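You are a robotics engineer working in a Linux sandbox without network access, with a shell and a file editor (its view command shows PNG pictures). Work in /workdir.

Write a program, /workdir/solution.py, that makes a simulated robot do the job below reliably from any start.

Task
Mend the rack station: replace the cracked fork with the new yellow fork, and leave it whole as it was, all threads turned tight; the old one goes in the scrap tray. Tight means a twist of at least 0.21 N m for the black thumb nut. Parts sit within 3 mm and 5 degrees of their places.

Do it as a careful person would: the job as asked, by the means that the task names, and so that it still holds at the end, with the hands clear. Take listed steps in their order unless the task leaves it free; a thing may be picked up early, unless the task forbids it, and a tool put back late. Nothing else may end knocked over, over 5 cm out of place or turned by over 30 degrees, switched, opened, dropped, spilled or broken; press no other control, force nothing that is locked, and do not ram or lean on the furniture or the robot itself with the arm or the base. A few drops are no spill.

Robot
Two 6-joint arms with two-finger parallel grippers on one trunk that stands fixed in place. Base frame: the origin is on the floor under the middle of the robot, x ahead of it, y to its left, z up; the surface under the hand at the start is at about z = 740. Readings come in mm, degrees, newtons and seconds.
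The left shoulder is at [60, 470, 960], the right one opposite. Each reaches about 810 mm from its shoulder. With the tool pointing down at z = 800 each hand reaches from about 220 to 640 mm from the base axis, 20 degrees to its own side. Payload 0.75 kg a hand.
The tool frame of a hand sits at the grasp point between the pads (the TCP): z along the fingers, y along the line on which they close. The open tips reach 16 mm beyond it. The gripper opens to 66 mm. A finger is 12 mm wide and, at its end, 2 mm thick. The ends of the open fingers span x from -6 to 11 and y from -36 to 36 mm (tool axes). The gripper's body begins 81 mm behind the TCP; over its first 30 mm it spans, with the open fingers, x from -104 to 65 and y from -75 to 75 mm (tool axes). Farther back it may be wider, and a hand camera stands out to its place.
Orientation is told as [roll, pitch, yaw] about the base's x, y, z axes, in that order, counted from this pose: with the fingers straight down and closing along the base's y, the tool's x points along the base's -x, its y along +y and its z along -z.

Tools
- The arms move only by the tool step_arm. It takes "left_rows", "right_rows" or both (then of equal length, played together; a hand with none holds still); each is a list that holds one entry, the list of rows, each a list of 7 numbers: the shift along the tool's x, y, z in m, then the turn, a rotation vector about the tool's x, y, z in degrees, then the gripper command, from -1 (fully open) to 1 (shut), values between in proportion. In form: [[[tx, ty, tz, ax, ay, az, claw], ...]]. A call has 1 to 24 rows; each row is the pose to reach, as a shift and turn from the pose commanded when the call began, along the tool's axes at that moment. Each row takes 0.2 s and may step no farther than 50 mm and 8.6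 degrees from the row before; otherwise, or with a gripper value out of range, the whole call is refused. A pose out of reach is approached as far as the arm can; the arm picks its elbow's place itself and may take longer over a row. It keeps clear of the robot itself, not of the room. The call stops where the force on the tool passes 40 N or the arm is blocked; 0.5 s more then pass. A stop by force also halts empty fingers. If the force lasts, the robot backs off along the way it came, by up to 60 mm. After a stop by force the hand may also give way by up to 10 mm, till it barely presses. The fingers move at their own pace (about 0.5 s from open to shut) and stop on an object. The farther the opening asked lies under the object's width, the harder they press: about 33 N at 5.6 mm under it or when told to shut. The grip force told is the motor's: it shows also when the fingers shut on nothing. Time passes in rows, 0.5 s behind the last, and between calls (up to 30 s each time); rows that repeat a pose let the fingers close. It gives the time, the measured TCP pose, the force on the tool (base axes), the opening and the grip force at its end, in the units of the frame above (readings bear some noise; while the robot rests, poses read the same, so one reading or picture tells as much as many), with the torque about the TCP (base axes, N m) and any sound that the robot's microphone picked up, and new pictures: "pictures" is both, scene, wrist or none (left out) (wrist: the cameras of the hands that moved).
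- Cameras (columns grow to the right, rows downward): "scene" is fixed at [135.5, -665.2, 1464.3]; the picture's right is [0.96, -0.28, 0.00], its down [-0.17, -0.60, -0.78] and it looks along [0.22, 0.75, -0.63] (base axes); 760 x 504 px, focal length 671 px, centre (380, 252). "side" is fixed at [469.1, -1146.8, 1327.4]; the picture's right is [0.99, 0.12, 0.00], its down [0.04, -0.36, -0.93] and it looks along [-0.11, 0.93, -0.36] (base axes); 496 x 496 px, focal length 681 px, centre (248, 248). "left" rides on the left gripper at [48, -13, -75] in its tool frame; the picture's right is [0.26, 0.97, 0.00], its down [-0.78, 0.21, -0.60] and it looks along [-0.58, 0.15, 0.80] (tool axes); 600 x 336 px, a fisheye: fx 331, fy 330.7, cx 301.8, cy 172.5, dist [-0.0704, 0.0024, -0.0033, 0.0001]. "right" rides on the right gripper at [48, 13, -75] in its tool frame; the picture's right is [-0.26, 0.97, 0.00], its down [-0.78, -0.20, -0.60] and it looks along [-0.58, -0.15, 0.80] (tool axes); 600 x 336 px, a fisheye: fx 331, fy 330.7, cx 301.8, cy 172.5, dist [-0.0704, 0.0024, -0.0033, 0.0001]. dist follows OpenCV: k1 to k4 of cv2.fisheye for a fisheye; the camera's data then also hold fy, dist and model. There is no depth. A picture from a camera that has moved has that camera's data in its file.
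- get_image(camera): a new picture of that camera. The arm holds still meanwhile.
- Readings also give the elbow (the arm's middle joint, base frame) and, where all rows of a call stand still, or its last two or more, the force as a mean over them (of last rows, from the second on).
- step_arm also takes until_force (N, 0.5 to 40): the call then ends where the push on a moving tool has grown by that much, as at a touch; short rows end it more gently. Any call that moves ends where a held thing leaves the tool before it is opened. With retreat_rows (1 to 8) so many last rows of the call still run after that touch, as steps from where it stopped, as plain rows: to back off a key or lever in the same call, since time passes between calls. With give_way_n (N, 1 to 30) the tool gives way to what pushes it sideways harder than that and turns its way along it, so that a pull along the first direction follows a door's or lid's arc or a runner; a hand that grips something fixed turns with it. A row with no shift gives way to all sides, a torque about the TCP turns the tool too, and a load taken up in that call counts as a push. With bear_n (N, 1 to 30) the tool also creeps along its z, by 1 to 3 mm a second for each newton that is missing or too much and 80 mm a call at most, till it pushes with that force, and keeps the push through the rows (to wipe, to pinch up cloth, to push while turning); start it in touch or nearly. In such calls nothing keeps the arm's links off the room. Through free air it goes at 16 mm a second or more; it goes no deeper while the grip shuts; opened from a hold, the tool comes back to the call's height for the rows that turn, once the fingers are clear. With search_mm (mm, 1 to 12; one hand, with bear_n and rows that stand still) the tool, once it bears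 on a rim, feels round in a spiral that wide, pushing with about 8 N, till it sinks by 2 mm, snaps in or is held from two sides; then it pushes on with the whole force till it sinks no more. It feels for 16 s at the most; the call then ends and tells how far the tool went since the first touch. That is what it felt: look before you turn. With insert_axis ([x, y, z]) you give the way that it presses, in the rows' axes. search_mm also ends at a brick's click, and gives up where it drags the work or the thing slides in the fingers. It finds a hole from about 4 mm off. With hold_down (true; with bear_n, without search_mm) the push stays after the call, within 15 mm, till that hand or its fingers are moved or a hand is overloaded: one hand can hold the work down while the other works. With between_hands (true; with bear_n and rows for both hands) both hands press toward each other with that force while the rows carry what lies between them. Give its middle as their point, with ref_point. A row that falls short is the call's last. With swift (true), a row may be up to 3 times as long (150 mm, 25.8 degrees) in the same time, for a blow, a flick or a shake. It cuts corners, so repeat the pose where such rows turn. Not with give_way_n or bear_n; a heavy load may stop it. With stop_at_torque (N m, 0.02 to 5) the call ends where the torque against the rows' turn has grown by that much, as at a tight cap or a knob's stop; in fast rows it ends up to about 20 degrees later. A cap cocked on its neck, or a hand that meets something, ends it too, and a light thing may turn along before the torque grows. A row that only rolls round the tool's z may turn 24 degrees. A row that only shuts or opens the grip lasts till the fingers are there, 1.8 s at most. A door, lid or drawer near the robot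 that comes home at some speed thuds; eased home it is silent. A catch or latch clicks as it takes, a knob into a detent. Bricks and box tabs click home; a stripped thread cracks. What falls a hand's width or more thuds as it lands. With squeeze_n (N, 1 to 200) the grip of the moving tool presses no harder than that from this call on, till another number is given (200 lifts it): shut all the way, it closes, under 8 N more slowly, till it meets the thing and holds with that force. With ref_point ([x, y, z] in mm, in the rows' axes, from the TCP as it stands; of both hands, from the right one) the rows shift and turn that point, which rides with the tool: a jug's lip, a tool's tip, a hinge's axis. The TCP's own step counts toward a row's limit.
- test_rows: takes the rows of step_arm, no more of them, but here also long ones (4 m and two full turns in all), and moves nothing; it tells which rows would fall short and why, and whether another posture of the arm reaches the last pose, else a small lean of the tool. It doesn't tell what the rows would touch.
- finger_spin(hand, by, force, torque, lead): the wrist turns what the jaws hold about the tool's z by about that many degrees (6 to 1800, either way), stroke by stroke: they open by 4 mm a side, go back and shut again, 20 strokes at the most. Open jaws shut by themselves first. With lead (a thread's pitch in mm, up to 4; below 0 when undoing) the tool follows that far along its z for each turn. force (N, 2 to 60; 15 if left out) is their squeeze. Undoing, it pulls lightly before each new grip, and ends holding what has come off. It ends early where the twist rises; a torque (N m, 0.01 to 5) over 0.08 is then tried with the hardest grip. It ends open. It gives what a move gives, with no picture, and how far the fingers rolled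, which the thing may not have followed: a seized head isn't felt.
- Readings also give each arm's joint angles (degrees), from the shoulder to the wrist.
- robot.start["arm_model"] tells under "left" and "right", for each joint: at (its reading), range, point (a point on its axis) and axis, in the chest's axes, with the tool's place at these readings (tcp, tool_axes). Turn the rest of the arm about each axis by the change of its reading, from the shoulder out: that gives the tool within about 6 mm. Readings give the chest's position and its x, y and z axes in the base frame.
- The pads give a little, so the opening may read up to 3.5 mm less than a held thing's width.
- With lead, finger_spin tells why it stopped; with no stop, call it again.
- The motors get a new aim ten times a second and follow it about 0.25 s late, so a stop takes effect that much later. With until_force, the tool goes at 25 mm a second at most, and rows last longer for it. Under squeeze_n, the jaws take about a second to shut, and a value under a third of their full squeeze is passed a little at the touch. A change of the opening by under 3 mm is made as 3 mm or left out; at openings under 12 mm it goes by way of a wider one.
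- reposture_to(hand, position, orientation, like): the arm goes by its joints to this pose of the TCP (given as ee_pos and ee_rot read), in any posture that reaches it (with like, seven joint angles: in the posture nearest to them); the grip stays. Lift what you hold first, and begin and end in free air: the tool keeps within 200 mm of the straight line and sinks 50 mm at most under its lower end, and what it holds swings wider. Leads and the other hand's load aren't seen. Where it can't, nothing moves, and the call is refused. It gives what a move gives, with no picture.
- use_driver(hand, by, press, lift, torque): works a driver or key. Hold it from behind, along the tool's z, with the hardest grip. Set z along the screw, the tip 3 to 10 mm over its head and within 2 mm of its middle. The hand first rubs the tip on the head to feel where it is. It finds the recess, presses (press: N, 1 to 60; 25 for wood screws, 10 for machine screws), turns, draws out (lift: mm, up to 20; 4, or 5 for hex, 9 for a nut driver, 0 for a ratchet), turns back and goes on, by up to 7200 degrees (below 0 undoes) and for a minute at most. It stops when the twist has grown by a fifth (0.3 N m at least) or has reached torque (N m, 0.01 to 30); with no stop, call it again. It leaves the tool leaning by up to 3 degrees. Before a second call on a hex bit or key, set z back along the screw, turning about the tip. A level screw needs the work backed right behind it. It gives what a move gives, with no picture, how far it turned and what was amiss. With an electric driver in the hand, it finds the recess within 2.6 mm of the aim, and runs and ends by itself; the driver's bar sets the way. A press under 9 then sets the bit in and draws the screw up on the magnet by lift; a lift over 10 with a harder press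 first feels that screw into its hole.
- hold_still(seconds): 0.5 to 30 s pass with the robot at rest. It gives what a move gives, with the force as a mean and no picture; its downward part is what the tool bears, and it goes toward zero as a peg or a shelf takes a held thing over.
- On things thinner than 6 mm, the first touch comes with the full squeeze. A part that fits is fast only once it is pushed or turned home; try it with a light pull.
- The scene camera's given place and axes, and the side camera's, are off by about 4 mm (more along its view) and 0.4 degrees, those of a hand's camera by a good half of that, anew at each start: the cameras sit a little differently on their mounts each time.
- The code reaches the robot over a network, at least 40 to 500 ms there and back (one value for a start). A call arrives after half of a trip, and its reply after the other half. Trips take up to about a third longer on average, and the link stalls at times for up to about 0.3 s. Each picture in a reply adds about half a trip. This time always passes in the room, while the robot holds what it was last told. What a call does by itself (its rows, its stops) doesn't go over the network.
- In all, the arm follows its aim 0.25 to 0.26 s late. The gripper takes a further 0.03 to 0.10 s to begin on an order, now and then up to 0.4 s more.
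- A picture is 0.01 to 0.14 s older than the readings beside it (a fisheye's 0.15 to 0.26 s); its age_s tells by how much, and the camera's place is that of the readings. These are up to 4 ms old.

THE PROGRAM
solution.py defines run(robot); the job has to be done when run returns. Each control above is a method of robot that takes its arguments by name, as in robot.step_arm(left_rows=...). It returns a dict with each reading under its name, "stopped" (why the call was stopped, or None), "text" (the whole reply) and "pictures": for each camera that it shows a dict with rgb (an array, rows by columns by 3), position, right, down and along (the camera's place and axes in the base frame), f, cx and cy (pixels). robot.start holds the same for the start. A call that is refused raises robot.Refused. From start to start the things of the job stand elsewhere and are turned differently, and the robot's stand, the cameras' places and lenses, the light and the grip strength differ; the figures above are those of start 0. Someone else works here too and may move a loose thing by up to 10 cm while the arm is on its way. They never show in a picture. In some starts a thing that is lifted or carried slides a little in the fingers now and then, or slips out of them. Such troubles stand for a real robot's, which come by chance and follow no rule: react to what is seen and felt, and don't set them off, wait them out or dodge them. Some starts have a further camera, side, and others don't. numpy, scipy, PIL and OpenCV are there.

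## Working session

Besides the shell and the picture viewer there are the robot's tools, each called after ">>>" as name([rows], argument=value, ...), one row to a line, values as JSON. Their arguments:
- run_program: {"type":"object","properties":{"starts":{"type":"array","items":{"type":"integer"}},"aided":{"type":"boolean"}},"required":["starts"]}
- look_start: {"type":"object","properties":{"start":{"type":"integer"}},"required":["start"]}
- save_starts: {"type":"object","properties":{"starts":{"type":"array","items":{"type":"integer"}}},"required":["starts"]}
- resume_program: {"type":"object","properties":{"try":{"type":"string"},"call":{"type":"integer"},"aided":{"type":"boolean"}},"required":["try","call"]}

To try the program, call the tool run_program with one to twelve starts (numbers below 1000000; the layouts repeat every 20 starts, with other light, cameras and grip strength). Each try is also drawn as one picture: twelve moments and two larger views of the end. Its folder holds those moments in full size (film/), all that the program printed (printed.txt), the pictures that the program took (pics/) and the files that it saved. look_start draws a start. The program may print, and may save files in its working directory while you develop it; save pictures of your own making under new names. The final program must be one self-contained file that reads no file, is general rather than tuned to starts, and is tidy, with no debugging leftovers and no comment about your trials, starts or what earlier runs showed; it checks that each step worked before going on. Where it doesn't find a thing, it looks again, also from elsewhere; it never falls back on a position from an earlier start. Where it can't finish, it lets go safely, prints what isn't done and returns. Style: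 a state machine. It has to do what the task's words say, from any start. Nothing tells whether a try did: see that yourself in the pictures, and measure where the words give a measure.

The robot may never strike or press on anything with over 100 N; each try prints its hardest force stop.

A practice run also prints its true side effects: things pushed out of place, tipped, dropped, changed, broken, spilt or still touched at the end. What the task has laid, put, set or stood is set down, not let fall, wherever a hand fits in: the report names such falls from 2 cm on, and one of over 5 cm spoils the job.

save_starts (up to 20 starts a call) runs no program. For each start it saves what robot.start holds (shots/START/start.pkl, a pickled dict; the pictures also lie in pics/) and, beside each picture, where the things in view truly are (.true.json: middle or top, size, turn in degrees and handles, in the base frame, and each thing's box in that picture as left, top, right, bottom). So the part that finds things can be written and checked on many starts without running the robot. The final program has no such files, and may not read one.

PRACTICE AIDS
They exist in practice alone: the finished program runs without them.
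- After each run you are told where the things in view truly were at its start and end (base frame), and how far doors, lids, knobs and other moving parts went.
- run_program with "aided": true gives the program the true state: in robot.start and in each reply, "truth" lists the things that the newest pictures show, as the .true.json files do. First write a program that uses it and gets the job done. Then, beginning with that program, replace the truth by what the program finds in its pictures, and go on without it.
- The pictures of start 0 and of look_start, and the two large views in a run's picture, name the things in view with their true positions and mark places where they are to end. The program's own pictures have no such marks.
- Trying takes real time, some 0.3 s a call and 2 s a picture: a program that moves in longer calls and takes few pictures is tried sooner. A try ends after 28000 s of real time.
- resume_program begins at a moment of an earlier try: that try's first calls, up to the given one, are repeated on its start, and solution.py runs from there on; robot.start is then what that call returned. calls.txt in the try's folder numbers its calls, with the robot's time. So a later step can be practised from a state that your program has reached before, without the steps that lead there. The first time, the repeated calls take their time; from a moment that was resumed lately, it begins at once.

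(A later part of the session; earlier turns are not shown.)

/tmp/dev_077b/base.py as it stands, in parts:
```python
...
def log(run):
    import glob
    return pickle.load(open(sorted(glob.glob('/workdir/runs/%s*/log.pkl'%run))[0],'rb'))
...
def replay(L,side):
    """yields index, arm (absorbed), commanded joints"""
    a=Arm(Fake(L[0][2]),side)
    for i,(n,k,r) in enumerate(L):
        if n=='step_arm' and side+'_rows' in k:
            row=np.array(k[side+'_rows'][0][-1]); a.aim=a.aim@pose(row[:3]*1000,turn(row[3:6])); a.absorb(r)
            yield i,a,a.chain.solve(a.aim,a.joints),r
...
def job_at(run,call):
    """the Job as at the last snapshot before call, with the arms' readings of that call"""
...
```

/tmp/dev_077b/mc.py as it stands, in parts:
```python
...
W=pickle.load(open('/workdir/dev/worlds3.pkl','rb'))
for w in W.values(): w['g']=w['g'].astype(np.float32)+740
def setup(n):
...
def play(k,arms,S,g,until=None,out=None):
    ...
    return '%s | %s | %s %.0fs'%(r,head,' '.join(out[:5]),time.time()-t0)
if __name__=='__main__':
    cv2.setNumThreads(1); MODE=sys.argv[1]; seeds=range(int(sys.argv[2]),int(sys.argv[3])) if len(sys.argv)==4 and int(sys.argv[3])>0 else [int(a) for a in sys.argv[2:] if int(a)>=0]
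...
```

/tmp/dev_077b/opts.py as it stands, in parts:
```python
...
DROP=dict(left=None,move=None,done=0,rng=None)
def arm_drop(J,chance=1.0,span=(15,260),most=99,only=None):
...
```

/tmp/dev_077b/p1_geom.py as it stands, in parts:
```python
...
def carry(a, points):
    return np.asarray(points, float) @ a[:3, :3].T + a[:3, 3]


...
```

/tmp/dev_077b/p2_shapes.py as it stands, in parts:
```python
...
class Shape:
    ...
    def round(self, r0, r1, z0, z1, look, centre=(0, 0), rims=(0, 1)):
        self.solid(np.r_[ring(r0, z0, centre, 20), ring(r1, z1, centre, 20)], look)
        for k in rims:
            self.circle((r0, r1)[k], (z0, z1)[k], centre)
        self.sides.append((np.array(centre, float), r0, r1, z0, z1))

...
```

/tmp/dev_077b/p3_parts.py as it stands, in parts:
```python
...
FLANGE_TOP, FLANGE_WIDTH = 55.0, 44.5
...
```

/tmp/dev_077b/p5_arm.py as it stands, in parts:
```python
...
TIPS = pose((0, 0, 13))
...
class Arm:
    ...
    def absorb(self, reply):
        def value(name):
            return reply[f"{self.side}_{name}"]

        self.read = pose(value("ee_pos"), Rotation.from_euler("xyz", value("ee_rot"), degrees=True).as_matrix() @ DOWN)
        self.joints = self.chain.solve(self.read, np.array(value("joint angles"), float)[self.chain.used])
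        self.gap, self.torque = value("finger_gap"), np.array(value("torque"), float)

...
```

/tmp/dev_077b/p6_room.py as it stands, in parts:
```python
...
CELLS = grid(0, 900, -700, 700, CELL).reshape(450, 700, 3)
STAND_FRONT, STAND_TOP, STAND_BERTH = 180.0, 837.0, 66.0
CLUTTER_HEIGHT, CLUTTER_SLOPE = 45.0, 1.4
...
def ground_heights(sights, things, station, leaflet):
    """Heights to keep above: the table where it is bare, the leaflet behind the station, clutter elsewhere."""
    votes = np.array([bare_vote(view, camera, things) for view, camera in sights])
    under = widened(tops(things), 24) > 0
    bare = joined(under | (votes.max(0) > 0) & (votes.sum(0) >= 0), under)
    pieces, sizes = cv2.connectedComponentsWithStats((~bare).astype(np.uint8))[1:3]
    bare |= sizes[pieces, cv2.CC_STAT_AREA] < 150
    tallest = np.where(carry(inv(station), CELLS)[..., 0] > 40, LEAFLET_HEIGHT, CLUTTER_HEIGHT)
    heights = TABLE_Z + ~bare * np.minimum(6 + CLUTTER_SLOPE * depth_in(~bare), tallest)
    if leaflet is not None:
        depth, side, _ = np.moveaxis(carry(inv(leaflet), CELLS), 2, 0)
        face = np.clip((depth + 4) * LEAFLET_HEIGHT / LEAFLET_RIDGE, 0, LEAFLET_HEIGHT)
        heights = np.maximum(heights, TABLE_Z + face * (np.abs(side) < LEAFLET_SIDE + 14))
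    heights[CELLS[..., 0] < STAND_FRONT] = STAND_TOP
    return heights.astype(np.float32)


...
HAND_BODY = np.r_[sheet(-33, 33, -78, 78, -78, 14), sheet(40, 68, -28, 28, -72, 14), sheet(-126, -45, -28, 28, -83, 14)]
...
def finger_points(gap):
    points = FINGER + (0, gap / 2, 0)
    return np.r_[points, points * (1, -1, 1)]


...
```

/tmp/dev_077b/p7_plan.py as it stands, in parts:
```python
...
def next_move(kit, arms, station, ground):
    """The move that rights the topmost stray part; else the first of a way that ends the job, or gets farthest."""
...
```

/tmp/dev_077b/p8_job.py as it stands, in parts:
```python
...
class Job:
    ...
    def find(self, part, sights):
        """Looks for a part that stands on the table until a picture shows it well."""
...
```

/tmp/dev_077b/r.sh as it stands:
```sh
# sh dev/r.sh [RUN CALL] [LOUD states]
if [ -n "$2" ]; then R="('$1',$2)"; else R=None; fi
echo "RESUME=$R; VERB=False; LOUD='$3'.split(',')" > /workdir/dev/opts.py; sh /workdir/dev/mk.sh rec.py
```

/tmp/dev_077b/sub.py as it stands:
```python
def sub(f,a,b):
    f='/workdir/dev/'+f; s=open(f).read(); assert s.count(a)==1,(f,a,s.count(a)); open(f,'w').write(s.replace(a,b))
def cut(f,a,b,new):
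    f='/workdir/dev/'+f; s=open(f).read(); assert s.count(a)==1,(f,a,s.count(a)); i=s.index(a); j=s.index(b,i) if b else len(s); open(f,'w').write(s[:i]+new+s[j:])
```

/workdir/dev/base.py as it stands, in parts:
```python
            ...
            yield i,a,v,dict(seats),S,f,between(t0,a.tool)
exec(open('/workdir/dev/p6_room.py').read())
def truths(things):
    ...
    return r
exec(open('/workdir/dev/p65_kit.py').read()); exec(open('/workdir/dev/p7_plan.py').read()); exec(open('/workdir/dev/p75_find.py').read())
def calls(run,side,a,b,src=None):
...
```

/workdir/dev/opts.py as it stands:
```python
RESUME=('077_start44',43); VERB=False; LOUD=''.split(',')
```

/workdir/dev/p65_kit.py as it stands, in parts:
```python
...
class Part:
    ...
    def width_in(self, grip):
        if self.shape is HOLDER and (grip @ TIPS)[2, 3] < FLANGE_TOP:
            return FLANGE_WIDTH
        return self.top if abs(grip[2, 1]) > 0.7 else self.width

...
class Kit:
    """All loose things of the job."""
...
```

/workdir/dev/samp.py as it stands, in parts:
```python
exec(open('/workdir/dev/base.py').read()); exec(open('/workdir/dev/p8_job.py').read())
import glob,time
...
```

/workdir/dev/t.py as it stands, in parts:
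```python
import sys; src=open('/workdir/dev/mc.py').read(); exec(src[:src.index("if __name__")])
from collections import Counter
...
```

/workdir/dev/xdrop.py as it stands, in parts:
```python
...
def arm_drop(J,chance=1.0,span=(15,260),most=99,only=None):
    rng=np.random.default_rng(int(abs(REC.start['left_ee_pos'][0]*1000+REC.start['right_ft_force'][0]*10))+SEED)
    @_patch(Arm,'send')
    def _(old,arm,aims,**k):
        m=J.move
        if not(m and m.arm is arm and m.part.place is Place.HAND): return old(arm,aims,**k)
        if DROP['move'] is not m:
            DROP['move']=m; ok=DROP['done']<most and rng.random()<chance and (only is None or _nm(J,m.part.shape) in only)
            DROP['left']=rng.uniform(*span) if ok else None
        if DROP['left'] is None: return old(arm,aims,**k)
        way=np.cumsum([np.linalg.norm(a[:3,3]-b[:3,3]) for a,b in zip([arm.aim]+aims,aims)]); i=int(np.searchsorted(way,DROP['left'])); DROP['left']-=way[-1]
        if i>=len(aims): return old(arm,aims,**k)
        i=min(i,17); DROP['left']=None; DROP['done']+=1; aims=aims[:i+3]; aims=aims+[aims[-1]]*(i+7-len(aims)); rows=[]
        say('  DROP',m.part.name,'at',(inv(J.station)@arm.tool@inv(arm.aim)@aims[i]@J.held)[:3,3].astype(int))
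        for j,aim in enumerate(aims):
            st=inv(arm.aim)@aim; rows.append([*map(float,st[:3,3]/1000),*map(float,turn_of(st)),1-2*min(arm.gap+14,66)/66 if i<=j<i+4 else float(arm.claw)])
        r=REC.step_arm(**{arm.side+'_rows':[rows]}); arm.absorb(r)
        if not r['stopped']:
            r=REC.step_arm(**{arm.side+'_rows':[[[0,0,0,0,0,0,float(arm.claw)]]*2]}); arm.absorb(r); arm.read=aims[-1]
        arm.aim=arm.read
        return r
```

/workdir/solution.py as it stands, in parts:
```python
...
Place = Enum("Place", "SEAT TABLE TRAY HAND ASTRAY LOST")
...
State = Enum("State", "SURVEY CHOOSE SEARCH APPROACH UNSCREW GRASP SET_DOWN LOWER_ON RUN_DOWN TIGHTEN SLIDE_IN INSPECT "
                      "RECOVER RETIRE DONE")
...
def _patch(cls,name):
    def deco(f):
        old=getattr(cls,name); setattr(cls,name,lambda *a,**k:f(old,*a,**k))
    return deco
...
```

>>> resume_program(try="077_start44", call=43, aided=true)

```text
start 44: the program ran to its end; ended at 2922 s after 1061 calls; force stops 4, the hardest at 44 N; side effects: none; picture: runs/078_start44/film.png
truly, at the start (base frame, mm): yellow fork middle [355.0, 196.0, 747.0], turned 100.0 degrees; clamp bar middle [405.0, -10.0, 830.0], turned -90.0 degrees; empty tool holder middle [345.0, -10.0, 831.0], turned -90.0 degrees; black thumb nut middle [405.0, 38.0, 845.0], turned -90.0 degrees; black thumb nut middle [405.0, -58.0, 845.0], turned -90.0 degrees; cracked fork middle [375.0, -10.0, 817.0], turned -90.0 degrees; fork scrap top [390.0, -210.0, 744.0], turned -90.0 degrees; scrap tray middle [390.0, -210.0, 752.0], turned -90.0 degrees; rack station leaflet middle [587.0, -10.0, 873.0], turned -90.0 degrees; flange disc middle [305.0, -380.0, 744.0], turned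 -90.0 degrees; long sanding strip middle [410.0, -380.0, 763.0], turned 0.0 degrees
truly, at the end (base frame, mm): yellow fork middle [375.0, -10.0, 817.0], turned -90.0 degrees; clamp bar middle [405.0, -11.0, 830.0], turned -90.0 degrees; empty tool holder middle [346.0, -11.0, 831.0], turned 90.0 degrees; black thumb nut middle [405.0, 38.0, 845.0], turned 46.0 degrees; black thumb nut middle [405.0, -58.0, 845.0], turned 5.0 degrees; cracked fork middle [383.0, -208.0, 751.0], turned -90.0 degrees; fork scrap top [390.0, -210.0, 744.0], turned -90.0 degrees; flange disc middle [305.0, -380.0, 744.0], turned -90.0 degrees; long sanding strip middle [410.0, -380.0, 763.0], turned 0.0 degrees; flange disc middle [305.0, -470.0, 744.0], turned -90.0 degrees; long sanding strip middle [410.0, -418.0, 763.0], turned 0.0 degrees; long sanding strip middle [410.0, -456.0, 763.0], turned 0.0 degrees; scrap tray middle [390.0, -210.0, 752.0], turned -90.0 degrees; long sanding strip middle [410.0, -494.0, 763.0], turned 0.0 degrees; slotted hub middle [295.0, -560.0, 758.0], turned -90.0 degrees; long strip rack middle [410.0, -475.0, 747.0], turned -90.0 degrees
approach: the tool holder is not where it was
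recover: the right arm was stopped
approach: the right arm was stopped
approach: the fingers don't get around the tool holder
approach: the right arm was stopped
approach: the fingers don't get around the tool holder
approach: the tool holder is not where it was
approach: the tool holder is not where it was
approach: the right arm was stopped
approach: the right arm was stopped
recover: the right arm was stopped
lower_on: the left nut has left the hand
```

```bash
cd /workdir; tail -n +25 /tmp/bash_jobs.1000/5665e84e2690/stdout; cut -c1-190 runs/078_start44/out.txt | head -130
```

```text
103
skip
skip
skip
skip
skip
skip
skip
skip
skip
skip
skip
skip
skip
skip
skip
skip
skip
43 == the right nut right grip [] ~0 546 SEAT -> TABLE [-90.3 -89.7] t=145
112 == the tool holder right grip lay 104 leans 13 13 ~78 761 ASTRAY -> TABLE [-185.5  -92.2] t=301
123   holder 0.34 251 None 
123   SETBACK Setback('the tool holder is not where it was')
123 RECOVER
125   ! stopped in row 4 (right hand): the held thing left the tool; the commanded pose is now the 
125   SETBACK Setback('the right arm was stopped')
125 RECOVER
127 SEARCH
137   hint 1 None 31s
137   hint 2 (array([-170, -104,   22]), 90) 25s
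147   ident 3 0.65 [-170 -105   23] tip 90 true-belief [1 1 0] yaw 76 tilt 90/90 35s
147   FOUND the tool holder ASTRAY
147   truth ['empty tool holder [-169 -104   23] yaw -25 tilt 90', 'scrap tray [ -15 -200   12] yaw -90 tilt 0']
147   cpu 97.22
147 == the tool holder right grip lay 90 leans 17 17 ~86 756 ASTRAY -> TABLE [-154.5  -87.9] t=420
157   ! stopped in row 4 (right hand): the force on the tool passed its limit at 41 N (the reading 
157   SETBACK Setback('the right arm was stopped')
157 RECOVER
159 == the tool holder right grip lay 90 leans 28 28 ~86 758 ASTRAY -> TABLE [-186.7 -165.6] t=478
167   holder 0.50 270 [0.6 0.2 0. ] 
169   ! stopped in row 6 (right hand): the held thing left the tool; the commanded pose is now the 
169   SETBACK Setback("the fingers don't get around the tool holder")
169 RECOVER
171 == the tool holder right grip lay 90 leans 28 28 ~86 758 ASTRAY -> TABLE [-185.8  -60.4] t=500
177   holder 0.57 254 [-4.3  2.2 -0.9] 
181   holder 0.50 268 [-0.3  0.7 -0.2] 
182   ! stopped in row 5 (right hand): the force on the tool passed its limit at 44 N (the reading 
182   SETBACK Setback('the right arm was stopped')
182 RECOVER
184 == the tool holder right grip lay 89 leans 11 11 ~86 756 ASTRAY -> TABLE [-154.5 -222.1] t=523
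190   holder 0.51 294 [-0.3  0.3  0.1] 
192   holder 0.46 283 [-0.2  1.9 -0. ] 
194   ! out of reach
195   ! out of reach
196   ! out of reach
197   ! out of reach
198   ! out of reach
199   ! out of reach
200   ! out of reach
201   ! out of reach
201   settle 8 [ 0.3  1.1 -9.8 -0.   0.1 -0.3]
201   SETBACK Setback("the fingers don't get around the tool holder")
201 RECOVER
203   ! out of reach
203 == the tool holder right grip lay 90 leans 11 11 ~86 763 ASTRAY -> TABLE [-183.7 -104.7] t=551
204   ! out of reach
205   ! out of reach
206   ! out of reach
207   ! out of reach
208   ! out of reach
210   holder 0.25 246 None 
211   ! out of reach
212   holder 0.37 262 None 
212   SETBACK Setback('the tool holder is not where it was')
212 RECOVER
214   ! out of reach
214 SEARCH
215   ! out of reach
216   ! out of reach
217   ! out of reach
218   ! out of reach
219   ! out of reach
231   hint 1 (array([-182, -105,   24]), 90) 23s
237   ident 3 0.58 [-183 -105   23] tip 90 true-belief [1 1 0] yaw -87 tilt 90/90 29s
237   hint 2 None 18s
239   hint 3 None 29s
240   hint 4 None 33s
241   hint 5 None 27s
245   hint 6 None 21s
245   FOUND the tool holder ASTRAY
245   truth ['empty tool holder [-182 -105   23] yaw 152 tilt 90', 'scrap tray [ -15 -200   12] yaw -90 tilt 0']
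245   cpu 186.01
245 == the tool holder right grip lay 90 leans 18 18 ~86 751 ASTRAY -> TABLE [-169.3 -224.8] t=769
250   holder 0.05 308 None 
250   SETBACK Setback('the tool holder is not where it was')
250 RECOVER
252 SEARCH
261   hint 1 None 21s
261   hint 2 (array([-176, -173,   19]), 91) 17s
269   ident 3 0.68 [-176 -173   20] tip 90 true-belief [2 1 0] yaw 0 tilt 90/90 30s
269   FOUND the tool holder ASTRAY
269   truth ['empty tool holder [-175 -173   21] yaw -26 tilt 90', 'scrap tray [ -15 -200   12] yaw -90 tilt 0']
269   cpu 72.37
269 == the tool holder right grip lay 90 leans 16 16 ~86 543 ASTRAY -> TABLE [-185.7 -120.3] t=884
277   ! stopped in row 6 (right hand): the force on the tool passed its limit at 42 N (the reading 
277   SETBACK Setback('the right arm was stopped')
277 RECOVER
279 == the tool holder right grip lay 90 leans 16 16 ~86 536 ASTRAY -> TABLE [-185.6 -150.2] t=940
286   ! stopped in row 8 (right hand): the force on the tool passed its limit at 40 N (the reading 
286   SETBACK Setback('the right arm was stopped')
286 RECOVER
288   ! stopped in row 3 (right hand): the held thing left the tool; the commanded pose is now the 
288   SETBACK Setback('the right arm was stopped')
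288 RECOVER
290 == the tool holder right grip lay 90 leans 26 26 ~70 563 ASTRAY -> TABLE [-153.5 -163.2] t=959
298   holder 0.60 260 [ 0.  -0.9  0.3] 
319 SEARCH
330   hint 1 (array([-166, -225,   21]), 90) 25s
337   ident 3 0.72 [-166 -225   20] tip 90 true-belief [0 0 0] yaw -1 tilt 90/90 28s
337   FOUND the tool holder ASTRAY
337   truth ['empty tool holder [-166 -225   21] yaw -12 tilt 90', 'scrap tray [ -15 -200   12] yaw -90 tilt 0']
337   cpu 56.34
337 == the tool holder right grip lay 0 leans 24 70 ~70 524 ASTRAY -> TABLE [-165.7 -224.5] t=1099
402 SEARCH
412   hint 1 (array([-161, -221,   63]), 0) 24s
424   ident 3 0.67 [-161 -221   62] tip 0 true-belief [1 1 0] yaw -1 tilt 0/0 42s
424   FOUND the tool holder TABLE
424   truth ['scrap tray [ -15 -200   12] yaw -90 tilt 0']
424   cpu 70.47
424 == the left nut left grip [] ~0 557 SEAT -> TABLE [ 30.5 149.9] t=1343
497 == the clamp bar right grip [5] ~28 499 SEAT -> TABLE [-134.5  150.4] t=1542
534 == the cracked fork right grip [0] ~20 531 SEAT -> TRAY [   5.8 -197.7] t=1621
559   tray 1.00 30 [-0.  -3.3 -0.1] 
566 == the yellow fork left grip [0] ~20 544 TABLE -> SEAT [0. 0.] t=1688
571   new 0.80 133 [-0.1  3.9 -0.3] 
578 LOWER_ON
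609   placed [ 0.5 -0.2  0.  -0.  -0.   0.1] true-belief [ 0 -1  0] yaw -0 tilt 0/0
609 == the clamp bar left grip lay 0 leans 0 0 ~0 626 TABLE -> TABLE [-29.5 165.1] t=1774
641 SEARCH
649   hint 1 (array([-29, 163,   3]), 5) 13s
661   ident 3 0.73 [-28 162   5] tip 0 true-belief [0 0 1] yaw -0 tilt 0/0 35s
661   FOUND the clamp bar TABLE
661   truth ['scrap tray [ -15 -200   12] yaw -90 tilt 0']
661   cpu 53.71
661 == the clamp bar left grip [2] ~14 549 TABLE -> SEAT [0. 0.] t=1901
674 LOWER_ON
700   placed [ 0.7 -0.2  0.  -0.  -0.   0.2] true-belief [ 0 -1  0] yaw -0 tilt 0/0
700 == the left nut left grip [0] ~0 556 TABLE -> SEAT [ 0. 48.] t=2017
719 LOWER_ON
```

View /workdir/runs/078_start44/film.png

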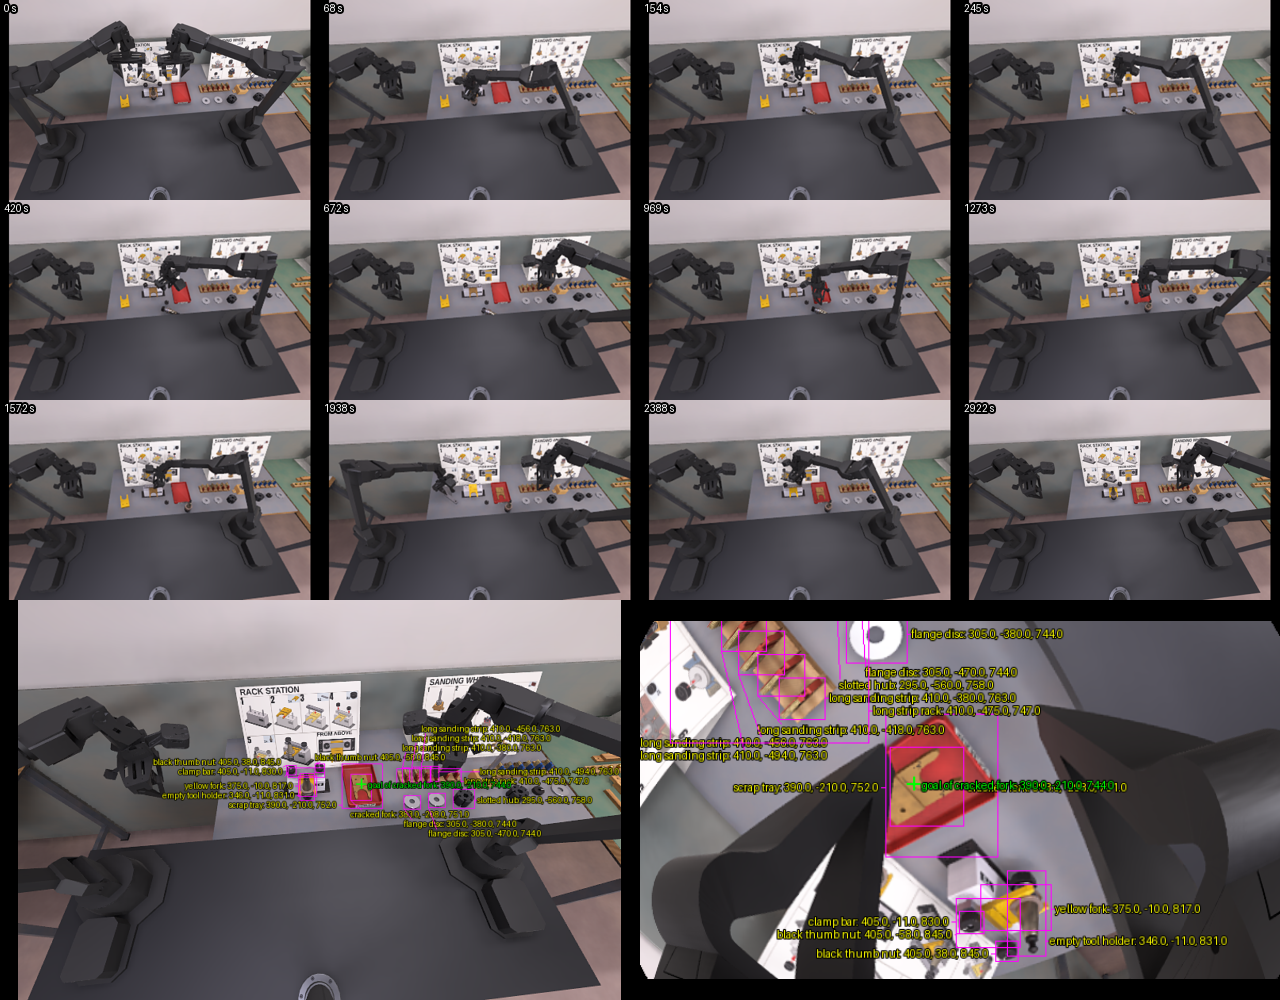

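```bash
cd /workdir; sed -n 130,175p runs/078_start44/out.txt | cut -c1-150; cat > /tmp/n8.py <<'E'
exec(open('/workdir/dev/base.py').read())
np.set_printoptions(precision=1,suppress=True,linewidth=220)
L=log('078_start44'); J,_=job_at('078_start44',112); arm=J.arms[1]
for i,e in enumerate(L):
    if i<=112 or i>400 or e is None: continue
    n,k,r=e
    if n=='step_arm' and 'right_rows' in k:
        arm.absorb(r); t=arm.tool; body=carry(t,HAND_BODY); low=body[body[:,2]<870]; fp=carry(t,finger_points(arm.gap))
        h=[x for x in r.get('truth',[]) if 'holder' in x['name']]
        if r['stopped'] or 'out of reach' in r['text'] and i in(194,203,204) or i in (121,122,155,156,166,168,180,181,191,193,276,285,297,299,300,301) or 247<i<251:
            print(i,t[:3,3],'z',t[:3,2].round(2)*100,'x',t[:3,0].round(2)*100,'gap',arm.gap,'F',np.array(r['right_ft_force']),'bodyminx %.0f z %.0f'%(body[:,0].min(),body[body[:,0].argmin(),2]),'fing minx %.0f'%fp[:,0].min(),(r['stopped'] or '')[:60], r['text'][r['text'].find('out of reach')-60:][:200] if 'out of reach' in r['text'] else '')
E
python /tmp/n8.py
```

```text
719 LOWER_ON
721   ! stopped in row 4 (left hand): the held thing left the tool; the commanded pose is now the  
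721   SETBACK Setback('the left nut has left the hand')
721 RECOVER
723 SEARCH
730   hint 1 (array([ 26, 140,  14]), 35) 8s
739   ident 3 0.83 [ 25 141   8] tip 0 true-belief [0 0 0] yaw 0 tilt 0/0 30s
739   FOUND the left nut TABLE
739   truth ['scrap tray [ -15 -200   12] yaw -90 tilt 0']
739   cpu 43.04
739 == the left nut left grip [0] ~0 556 TABLE -> SEAT [ 0. 48.] t=2111
758 LOWER_ON
782   placed [-0.1 -0.1  8.   0.  -0.  -0. ] true-belief [0 0 0] yaw 0 tilt 0/0
782 == the left nut left grip [] ~0 557 SEAT -> SEAT [ 0. 48.] t=2227
790 RUN_DOWN
822 == the right nut right grip [0] ~0 549 TABLE -> SEAT [  0. -48.] t=2325
836 LOWER_ON
849   held 0.71 61 [-1.   0.1  0.5 -0.1 -3.7  0. ] true-belief [ 0 -1  0] yaw 0 tilt 1/4
857   placed [-0.4  0.5  8.   0.  -0.  -0. ] true-belief [0 0 0] yaw 0 tilt 0/0
857 == the right nut right grip [] ~0 546 SEAT -> SEAT [  0. -48.] t=2398
864 RUN_DOWN
909 == the left nut left grip [] ~0 557 SEAT -> SEAT [ 0. 48.] t=2521
918 TIGHTEN
945 == the right nut right grip [] ~0 546 SEAT -> SEAT [  0. -48.] t=2606
955 TIGHTEN
974 == the tool holder right grip [0] ~0 551 TABLE -> SEAT [-60.   0.] t=2655
987 SLIDE_IN
1024   placed [0.5 0.1 0.  0.  0.  0.3] true-belief [ 0 -1  0] yaw -0 tilt 0/0
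1024 == the right nut right grip [] ~0 546 SEAT -> SEAT [  0. -48.] t=2765
1032 TIGHTEN
1051 == the left nut left grip [] ~0 557 SEAT -> SEAT [ 0. 48.] t=2812
1060 TIGHTEN
1073 == the right nut right grip [] ~0 546 SEAT -> SEAT [  0. -48.] t=2853
1083 TIGHTEN
1093 INSPECT
1102 RETIRE
1104 END t=2921 setbacks 16 
122 [ 236.8 -104.4  786.7] z [-17.  15. -97.] x [40. 91.  7.] gap 42.1 F [-0.6 -6.1 28.3] bodyminx 167 z 877 fing minx 187  
125 [ 238.1 -108.9  807.4] z [-17.  14. -97.] x [40. 92.  6.] gap 38.0 F [ 0.2 -0.4 -3.1] bodyminx 168 z 898 fing minx 191 stopped in row 4 (right hand): the held thing left the tool; 
155 [ 240.4 -105.   787.1] z [-20.  19. -96.] x [44. 89.  8.] gap 41.4 F [ -3.2 -11.   30.8] bodyminx 173 z 880 fing minx 193  
157 [ 241.4 -101.1  789.8] z [-17.  19. -97.] x [46. 88.  9.] gap 38.0 F [ 2.5 -0.6  7.3] bodyminx 172 z 881 fing minx 193 stopped in row 4 (right hand): the force on the tool passed  
166 [ 246.5 -105.4  786.1] z [-43.  16. -89.] x [42. 91. -3.] gap 40.9 F [ 3.1 -6.8 29.3] bodyminx 203 z 892 fing minx 219  
168 [ 246.7 -105.4  786. ] z [-43.  17. -89.] x [42. 91. -3.] gap 40.9 F [  2.3 -11.2  33.8] bodyminx 204 z 892 fing minx 220  
169 [ 244.2 -103.8  789.1] z [-44.  17. -88.] x [43. 90. -4.] gap 36.8 F [ 1.1 -2.3  9.1] bodyminx 202 z 896 fing minx 220 stopped in row 6 (right hand): the held thing left the tool; 
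180 [ 241.4 -101.9  786.5] z [-43.  16. -89.] x [43. 90. -4.] gap 40.7 F [ 3.2 -7.4 28.9] bodyminx 199 z 893 fing minx 215  
182 [ 241.9 -102.6  788.4] z [-42.  16. -89.] x [44. 89. -5.] gap 37.7 F [ 1.6 -1.3  6.7] bodyminx 199 z 895 fing minx 216 stopped in row 5 (right hand): the force on the tool passed  
191 [232.2 -96.5 787.4] z [-11.  18. -98.] x [48. 87. 10.] gap 41.4 F [-3.6 -9.1 30.5] bodyminx 157 z 861 fing minx 178  
193 [236.4 -92.7 778. ] z [-10.  17. -98.] x [48. 87. 11.] gap 43.5 F [ 0.8 -5.  18.4] bodyminx 159 z 851 fing minx 180  
194 [ 227.8 -100.7  780.8] z [-12.  15. -98.] x [48. 88.  7.] gap 41.9 F [ 1.9 -1.2 10.5] bodyminx 153 z 858 fing minx 174  8.4, 167.4]
right_elbow: [152.8, -304.9, 1200.1]
right hand out of reach, approached as far as the arm can: row 5 (row 5: the arm would meet the robot's body; short by 6.0 mm and 0.0 degrees)
right jo
203 [225.2 -98.4 760. ] z [-14.  14. -98.] x [49. 87.  5.] gap 41.6 F [-1.4 -3.5 18.1] bodyminx 151 z 840 fing minx 173  7.1, 166.7]
right_elbow: [160.1, -292.0, 1187.9]
right hand out of reach, approached as far as the arm can: row 1 (row 1: the arm would meet the robot's body; short by 9.0 mm and 0.0 degrees)
right jo
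204 [225.3 -98.3 760. ] z [-14.  14. -98.] x [49. 87.  5.] gap 41.4 F [-2.3 -4.5 19.5] bodyminx 151 z 840 fing minx 173  7.1, 167.0]
right_elbow: [160.1, -292.0, 1187.9]
right hand out of reach, approached as far as the arm can: row 1 (row 1: the arm would meet the robot's body; short by 10.0 mm and 1.0 degrees)
right j
249 [ 237.3 -113.4  808.3] z [-26.  22. -94.] x [49. 87.  6.] gap 37.5 F [1.4 0.8 1.4] bodyminx 173 z 888 fing minx 196  
277 [ 237.8 -172.3  789.3] z [-27.   7. -96.] x [43. 90. -5.] gap 38.2 F [-0.3 -1.1  3.9] bodyminx 177 z 887 fing minx 197 stopped in row 6 (right hand): the force on the tool passed  
286 [ 236.7 -172.   786.1] z [-21.  21. -95.] x [46. 88.  9.] gap 41.9 F [-0.2 -2.3  5.5] bodyminx 171 z 880 fing minx 190 stopped in row 8 (right hand): the force on the tool passed  
288 [ 241.5 -171.8  811.4] z [-20.  22. -95.] x [47. 88. 11.] gap 36.3 F [-0.6  0.5 -2.4] bodyminx 175 z 904 fing minx 196 stopped in row 3 (right hand): the held thing left the tool; 
297 [ 234.  -165.5  762.8] z [-37. -17. -91.] x [-34. -89.  30.] gap 52.4 F [ 1.6 -0.1  5.4] bodyminx 184 z 865 fing minx 199  
299 [ 234.3 -164.9  766.6] z [-38. -19. -91.] x [-34. -88.  32.] gap 52.2 F [-0.4 -1.4  0.9] bodyminx 185 z 869 fing minx 200  
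300 [ 232.4 -166.1  765.7] z [-38. -19. -90.] x [-33. -88.  33.] gap 52.2 F [-0.1  0.2  0.9] bodyminx 184 z 868 fing minx 198  
301 [ 232.1 -165.9  765.7] z [-38. -19. -90.] x [-33. -88.  33.] gap 46.5 F [ 1.4 -0.4  2.4] bodyminx 184 z 869 fing minx 200  
```

```bash
cd /workdir; python - <<'E'
exec(open('/workdir/dev/sub.py').read())
sub('p65_kit.py',"(grip @ TIPS)[2, 3] < FLANGE_TOP:","(grip @ TIPS)[2, 3] < FLANGE_TOP + 5:")
sub('p6_room.py',"heights[CELLS[..., 0] < STAND_FRONT] = STAND_TOP","heights[CELLS[..., 0] < STAND_FRONT + STAND_MARGIN] = STAND_TOP + 2 * STAND_MARGIN")
sub('p6_room.py',"STAND_FRONT, STAND_TOP, STAND_BERTH = 180.0, 837.0, 66.0","STAND_FRONT, STAND_TOP, STAND_MARGIN, STAND_BERTH = 180.0, 837.0, 9.0, 66.0")
sub('mc.py',"w['g']=w['g'].astype(np.float32)+740","w['g']=w['g'].astype(np.float32)+740; w['g'][CELLS[...,0]<189]=855")
E
cat > /tmp/n9.py <<'E'
import sys; src=open('/workdir/dev/mc.py').read(); exec(src[:src.index("if __name__")])
cv2.setNumThreads(1)
h=Kit().holder; print(sorted({round((g@TIPS)[2,3]) for g in h.grips}),sorted({round((g@TIPS)[2,3]) for g in h.pinches}),{h.width_in(g) for g in h.grips},{h.width_in(g) for g in h.pinches})
def one(c):
    run,call=c
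    J,_=job_at(run,call); k=J.kit; out=[]; t0=time.time(); J.ground[CELLS[...,0]<189]=855; k.holder.failures=1
    m=next_move(k,J.arms,J.station,J.ground); t=m.start@m.grip; b=carry(t,HAND_BODY); s='%s open %.0f %s body %s fing %.0f'%(m.part.name,m.opening,t[:3,3].round(),b[b[:,0].argmin()].round(),carry(t,finger_points(m.opening))[:,0].min())
    try: play(k,J.arms,J.station,J.ground,out=out); r='ok'
    except DeadEnd as e: r='DEAD '+str(e)
    return run,call,s,r,' '.join(out[:4]),'%.0fs'%(time.time()-t0)
for r in Pool(2).imap(one,(('077_start44',43),('078_start44',147),('078_start44',245),('078_start44',269))): print(r)
E
python /tmp/n9.py
```

```text
[64, 65] [45, 46, 47, 48, 49, 50, 51, 52, 53, 54, 55, 56, 57, 58] {29.5} {44.5}
('077_start44', 43, 'the tool holder open 52 [ 230. -104.  769.] body [ 186. -130.  872.] fing 196', 'ok', 'toR(-150,-284)/104 toR(-150,-284)/0 riR(-90,-89) leL(30,149)', '5s')
('078_start44', 147, 'the tool holder open 52 [ 238. -101.  769.] body [ 179. -103.  868.] fing 195', 'ok', 'toR(-150,-284)/90 toR(-150,-284)/0 leL(30,149) clR(-74,120)', '4s')
('078_start44', 245, 'the tool holder open 52 [ 224. -105.  771.] body [185. -75. 875.] fing 192', 'ok', 'toL(-134,120)/90 toL(-149,165)/0 leL(30,149) clL(-59,120)', '5s')
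('078_start44', 269, 'the tool holder open 52 [ 230. -174.  768.] body [ 180. -153.  870.] fing 193', 'ok', 'toR(-89,120)/90 toL(-149,165)/0 leL(30,149) clL(-59,120)', '5s')
```

```bash
cd /workdir; sh dev/r.sh; cat dev/xdrop.py >> dev/opts.py; cat >> dev/opts.py <<'E'
SEED=11
def EXP(J):
    arm_drop(J,chance=1,span=(75,270),most=1,only=('holder',))
    @_patch(Job,'approach')
    def _(old,J):
        h=J.kit.holder
        if DROP['done'] and h.place is Place.TABLE and J.move.part is not h: return State.RETIRE
        return old(J)
    J.run()
E
python -c "import ast;ast.parse(open('solution.py').read())"; rm -f runs/077_start4[68]/log.pkl runs/077_start51/log.pkl; df -h /workdir | tail -1
```

```text
/dev/vda        252G  5.5G   76G   7% /
```

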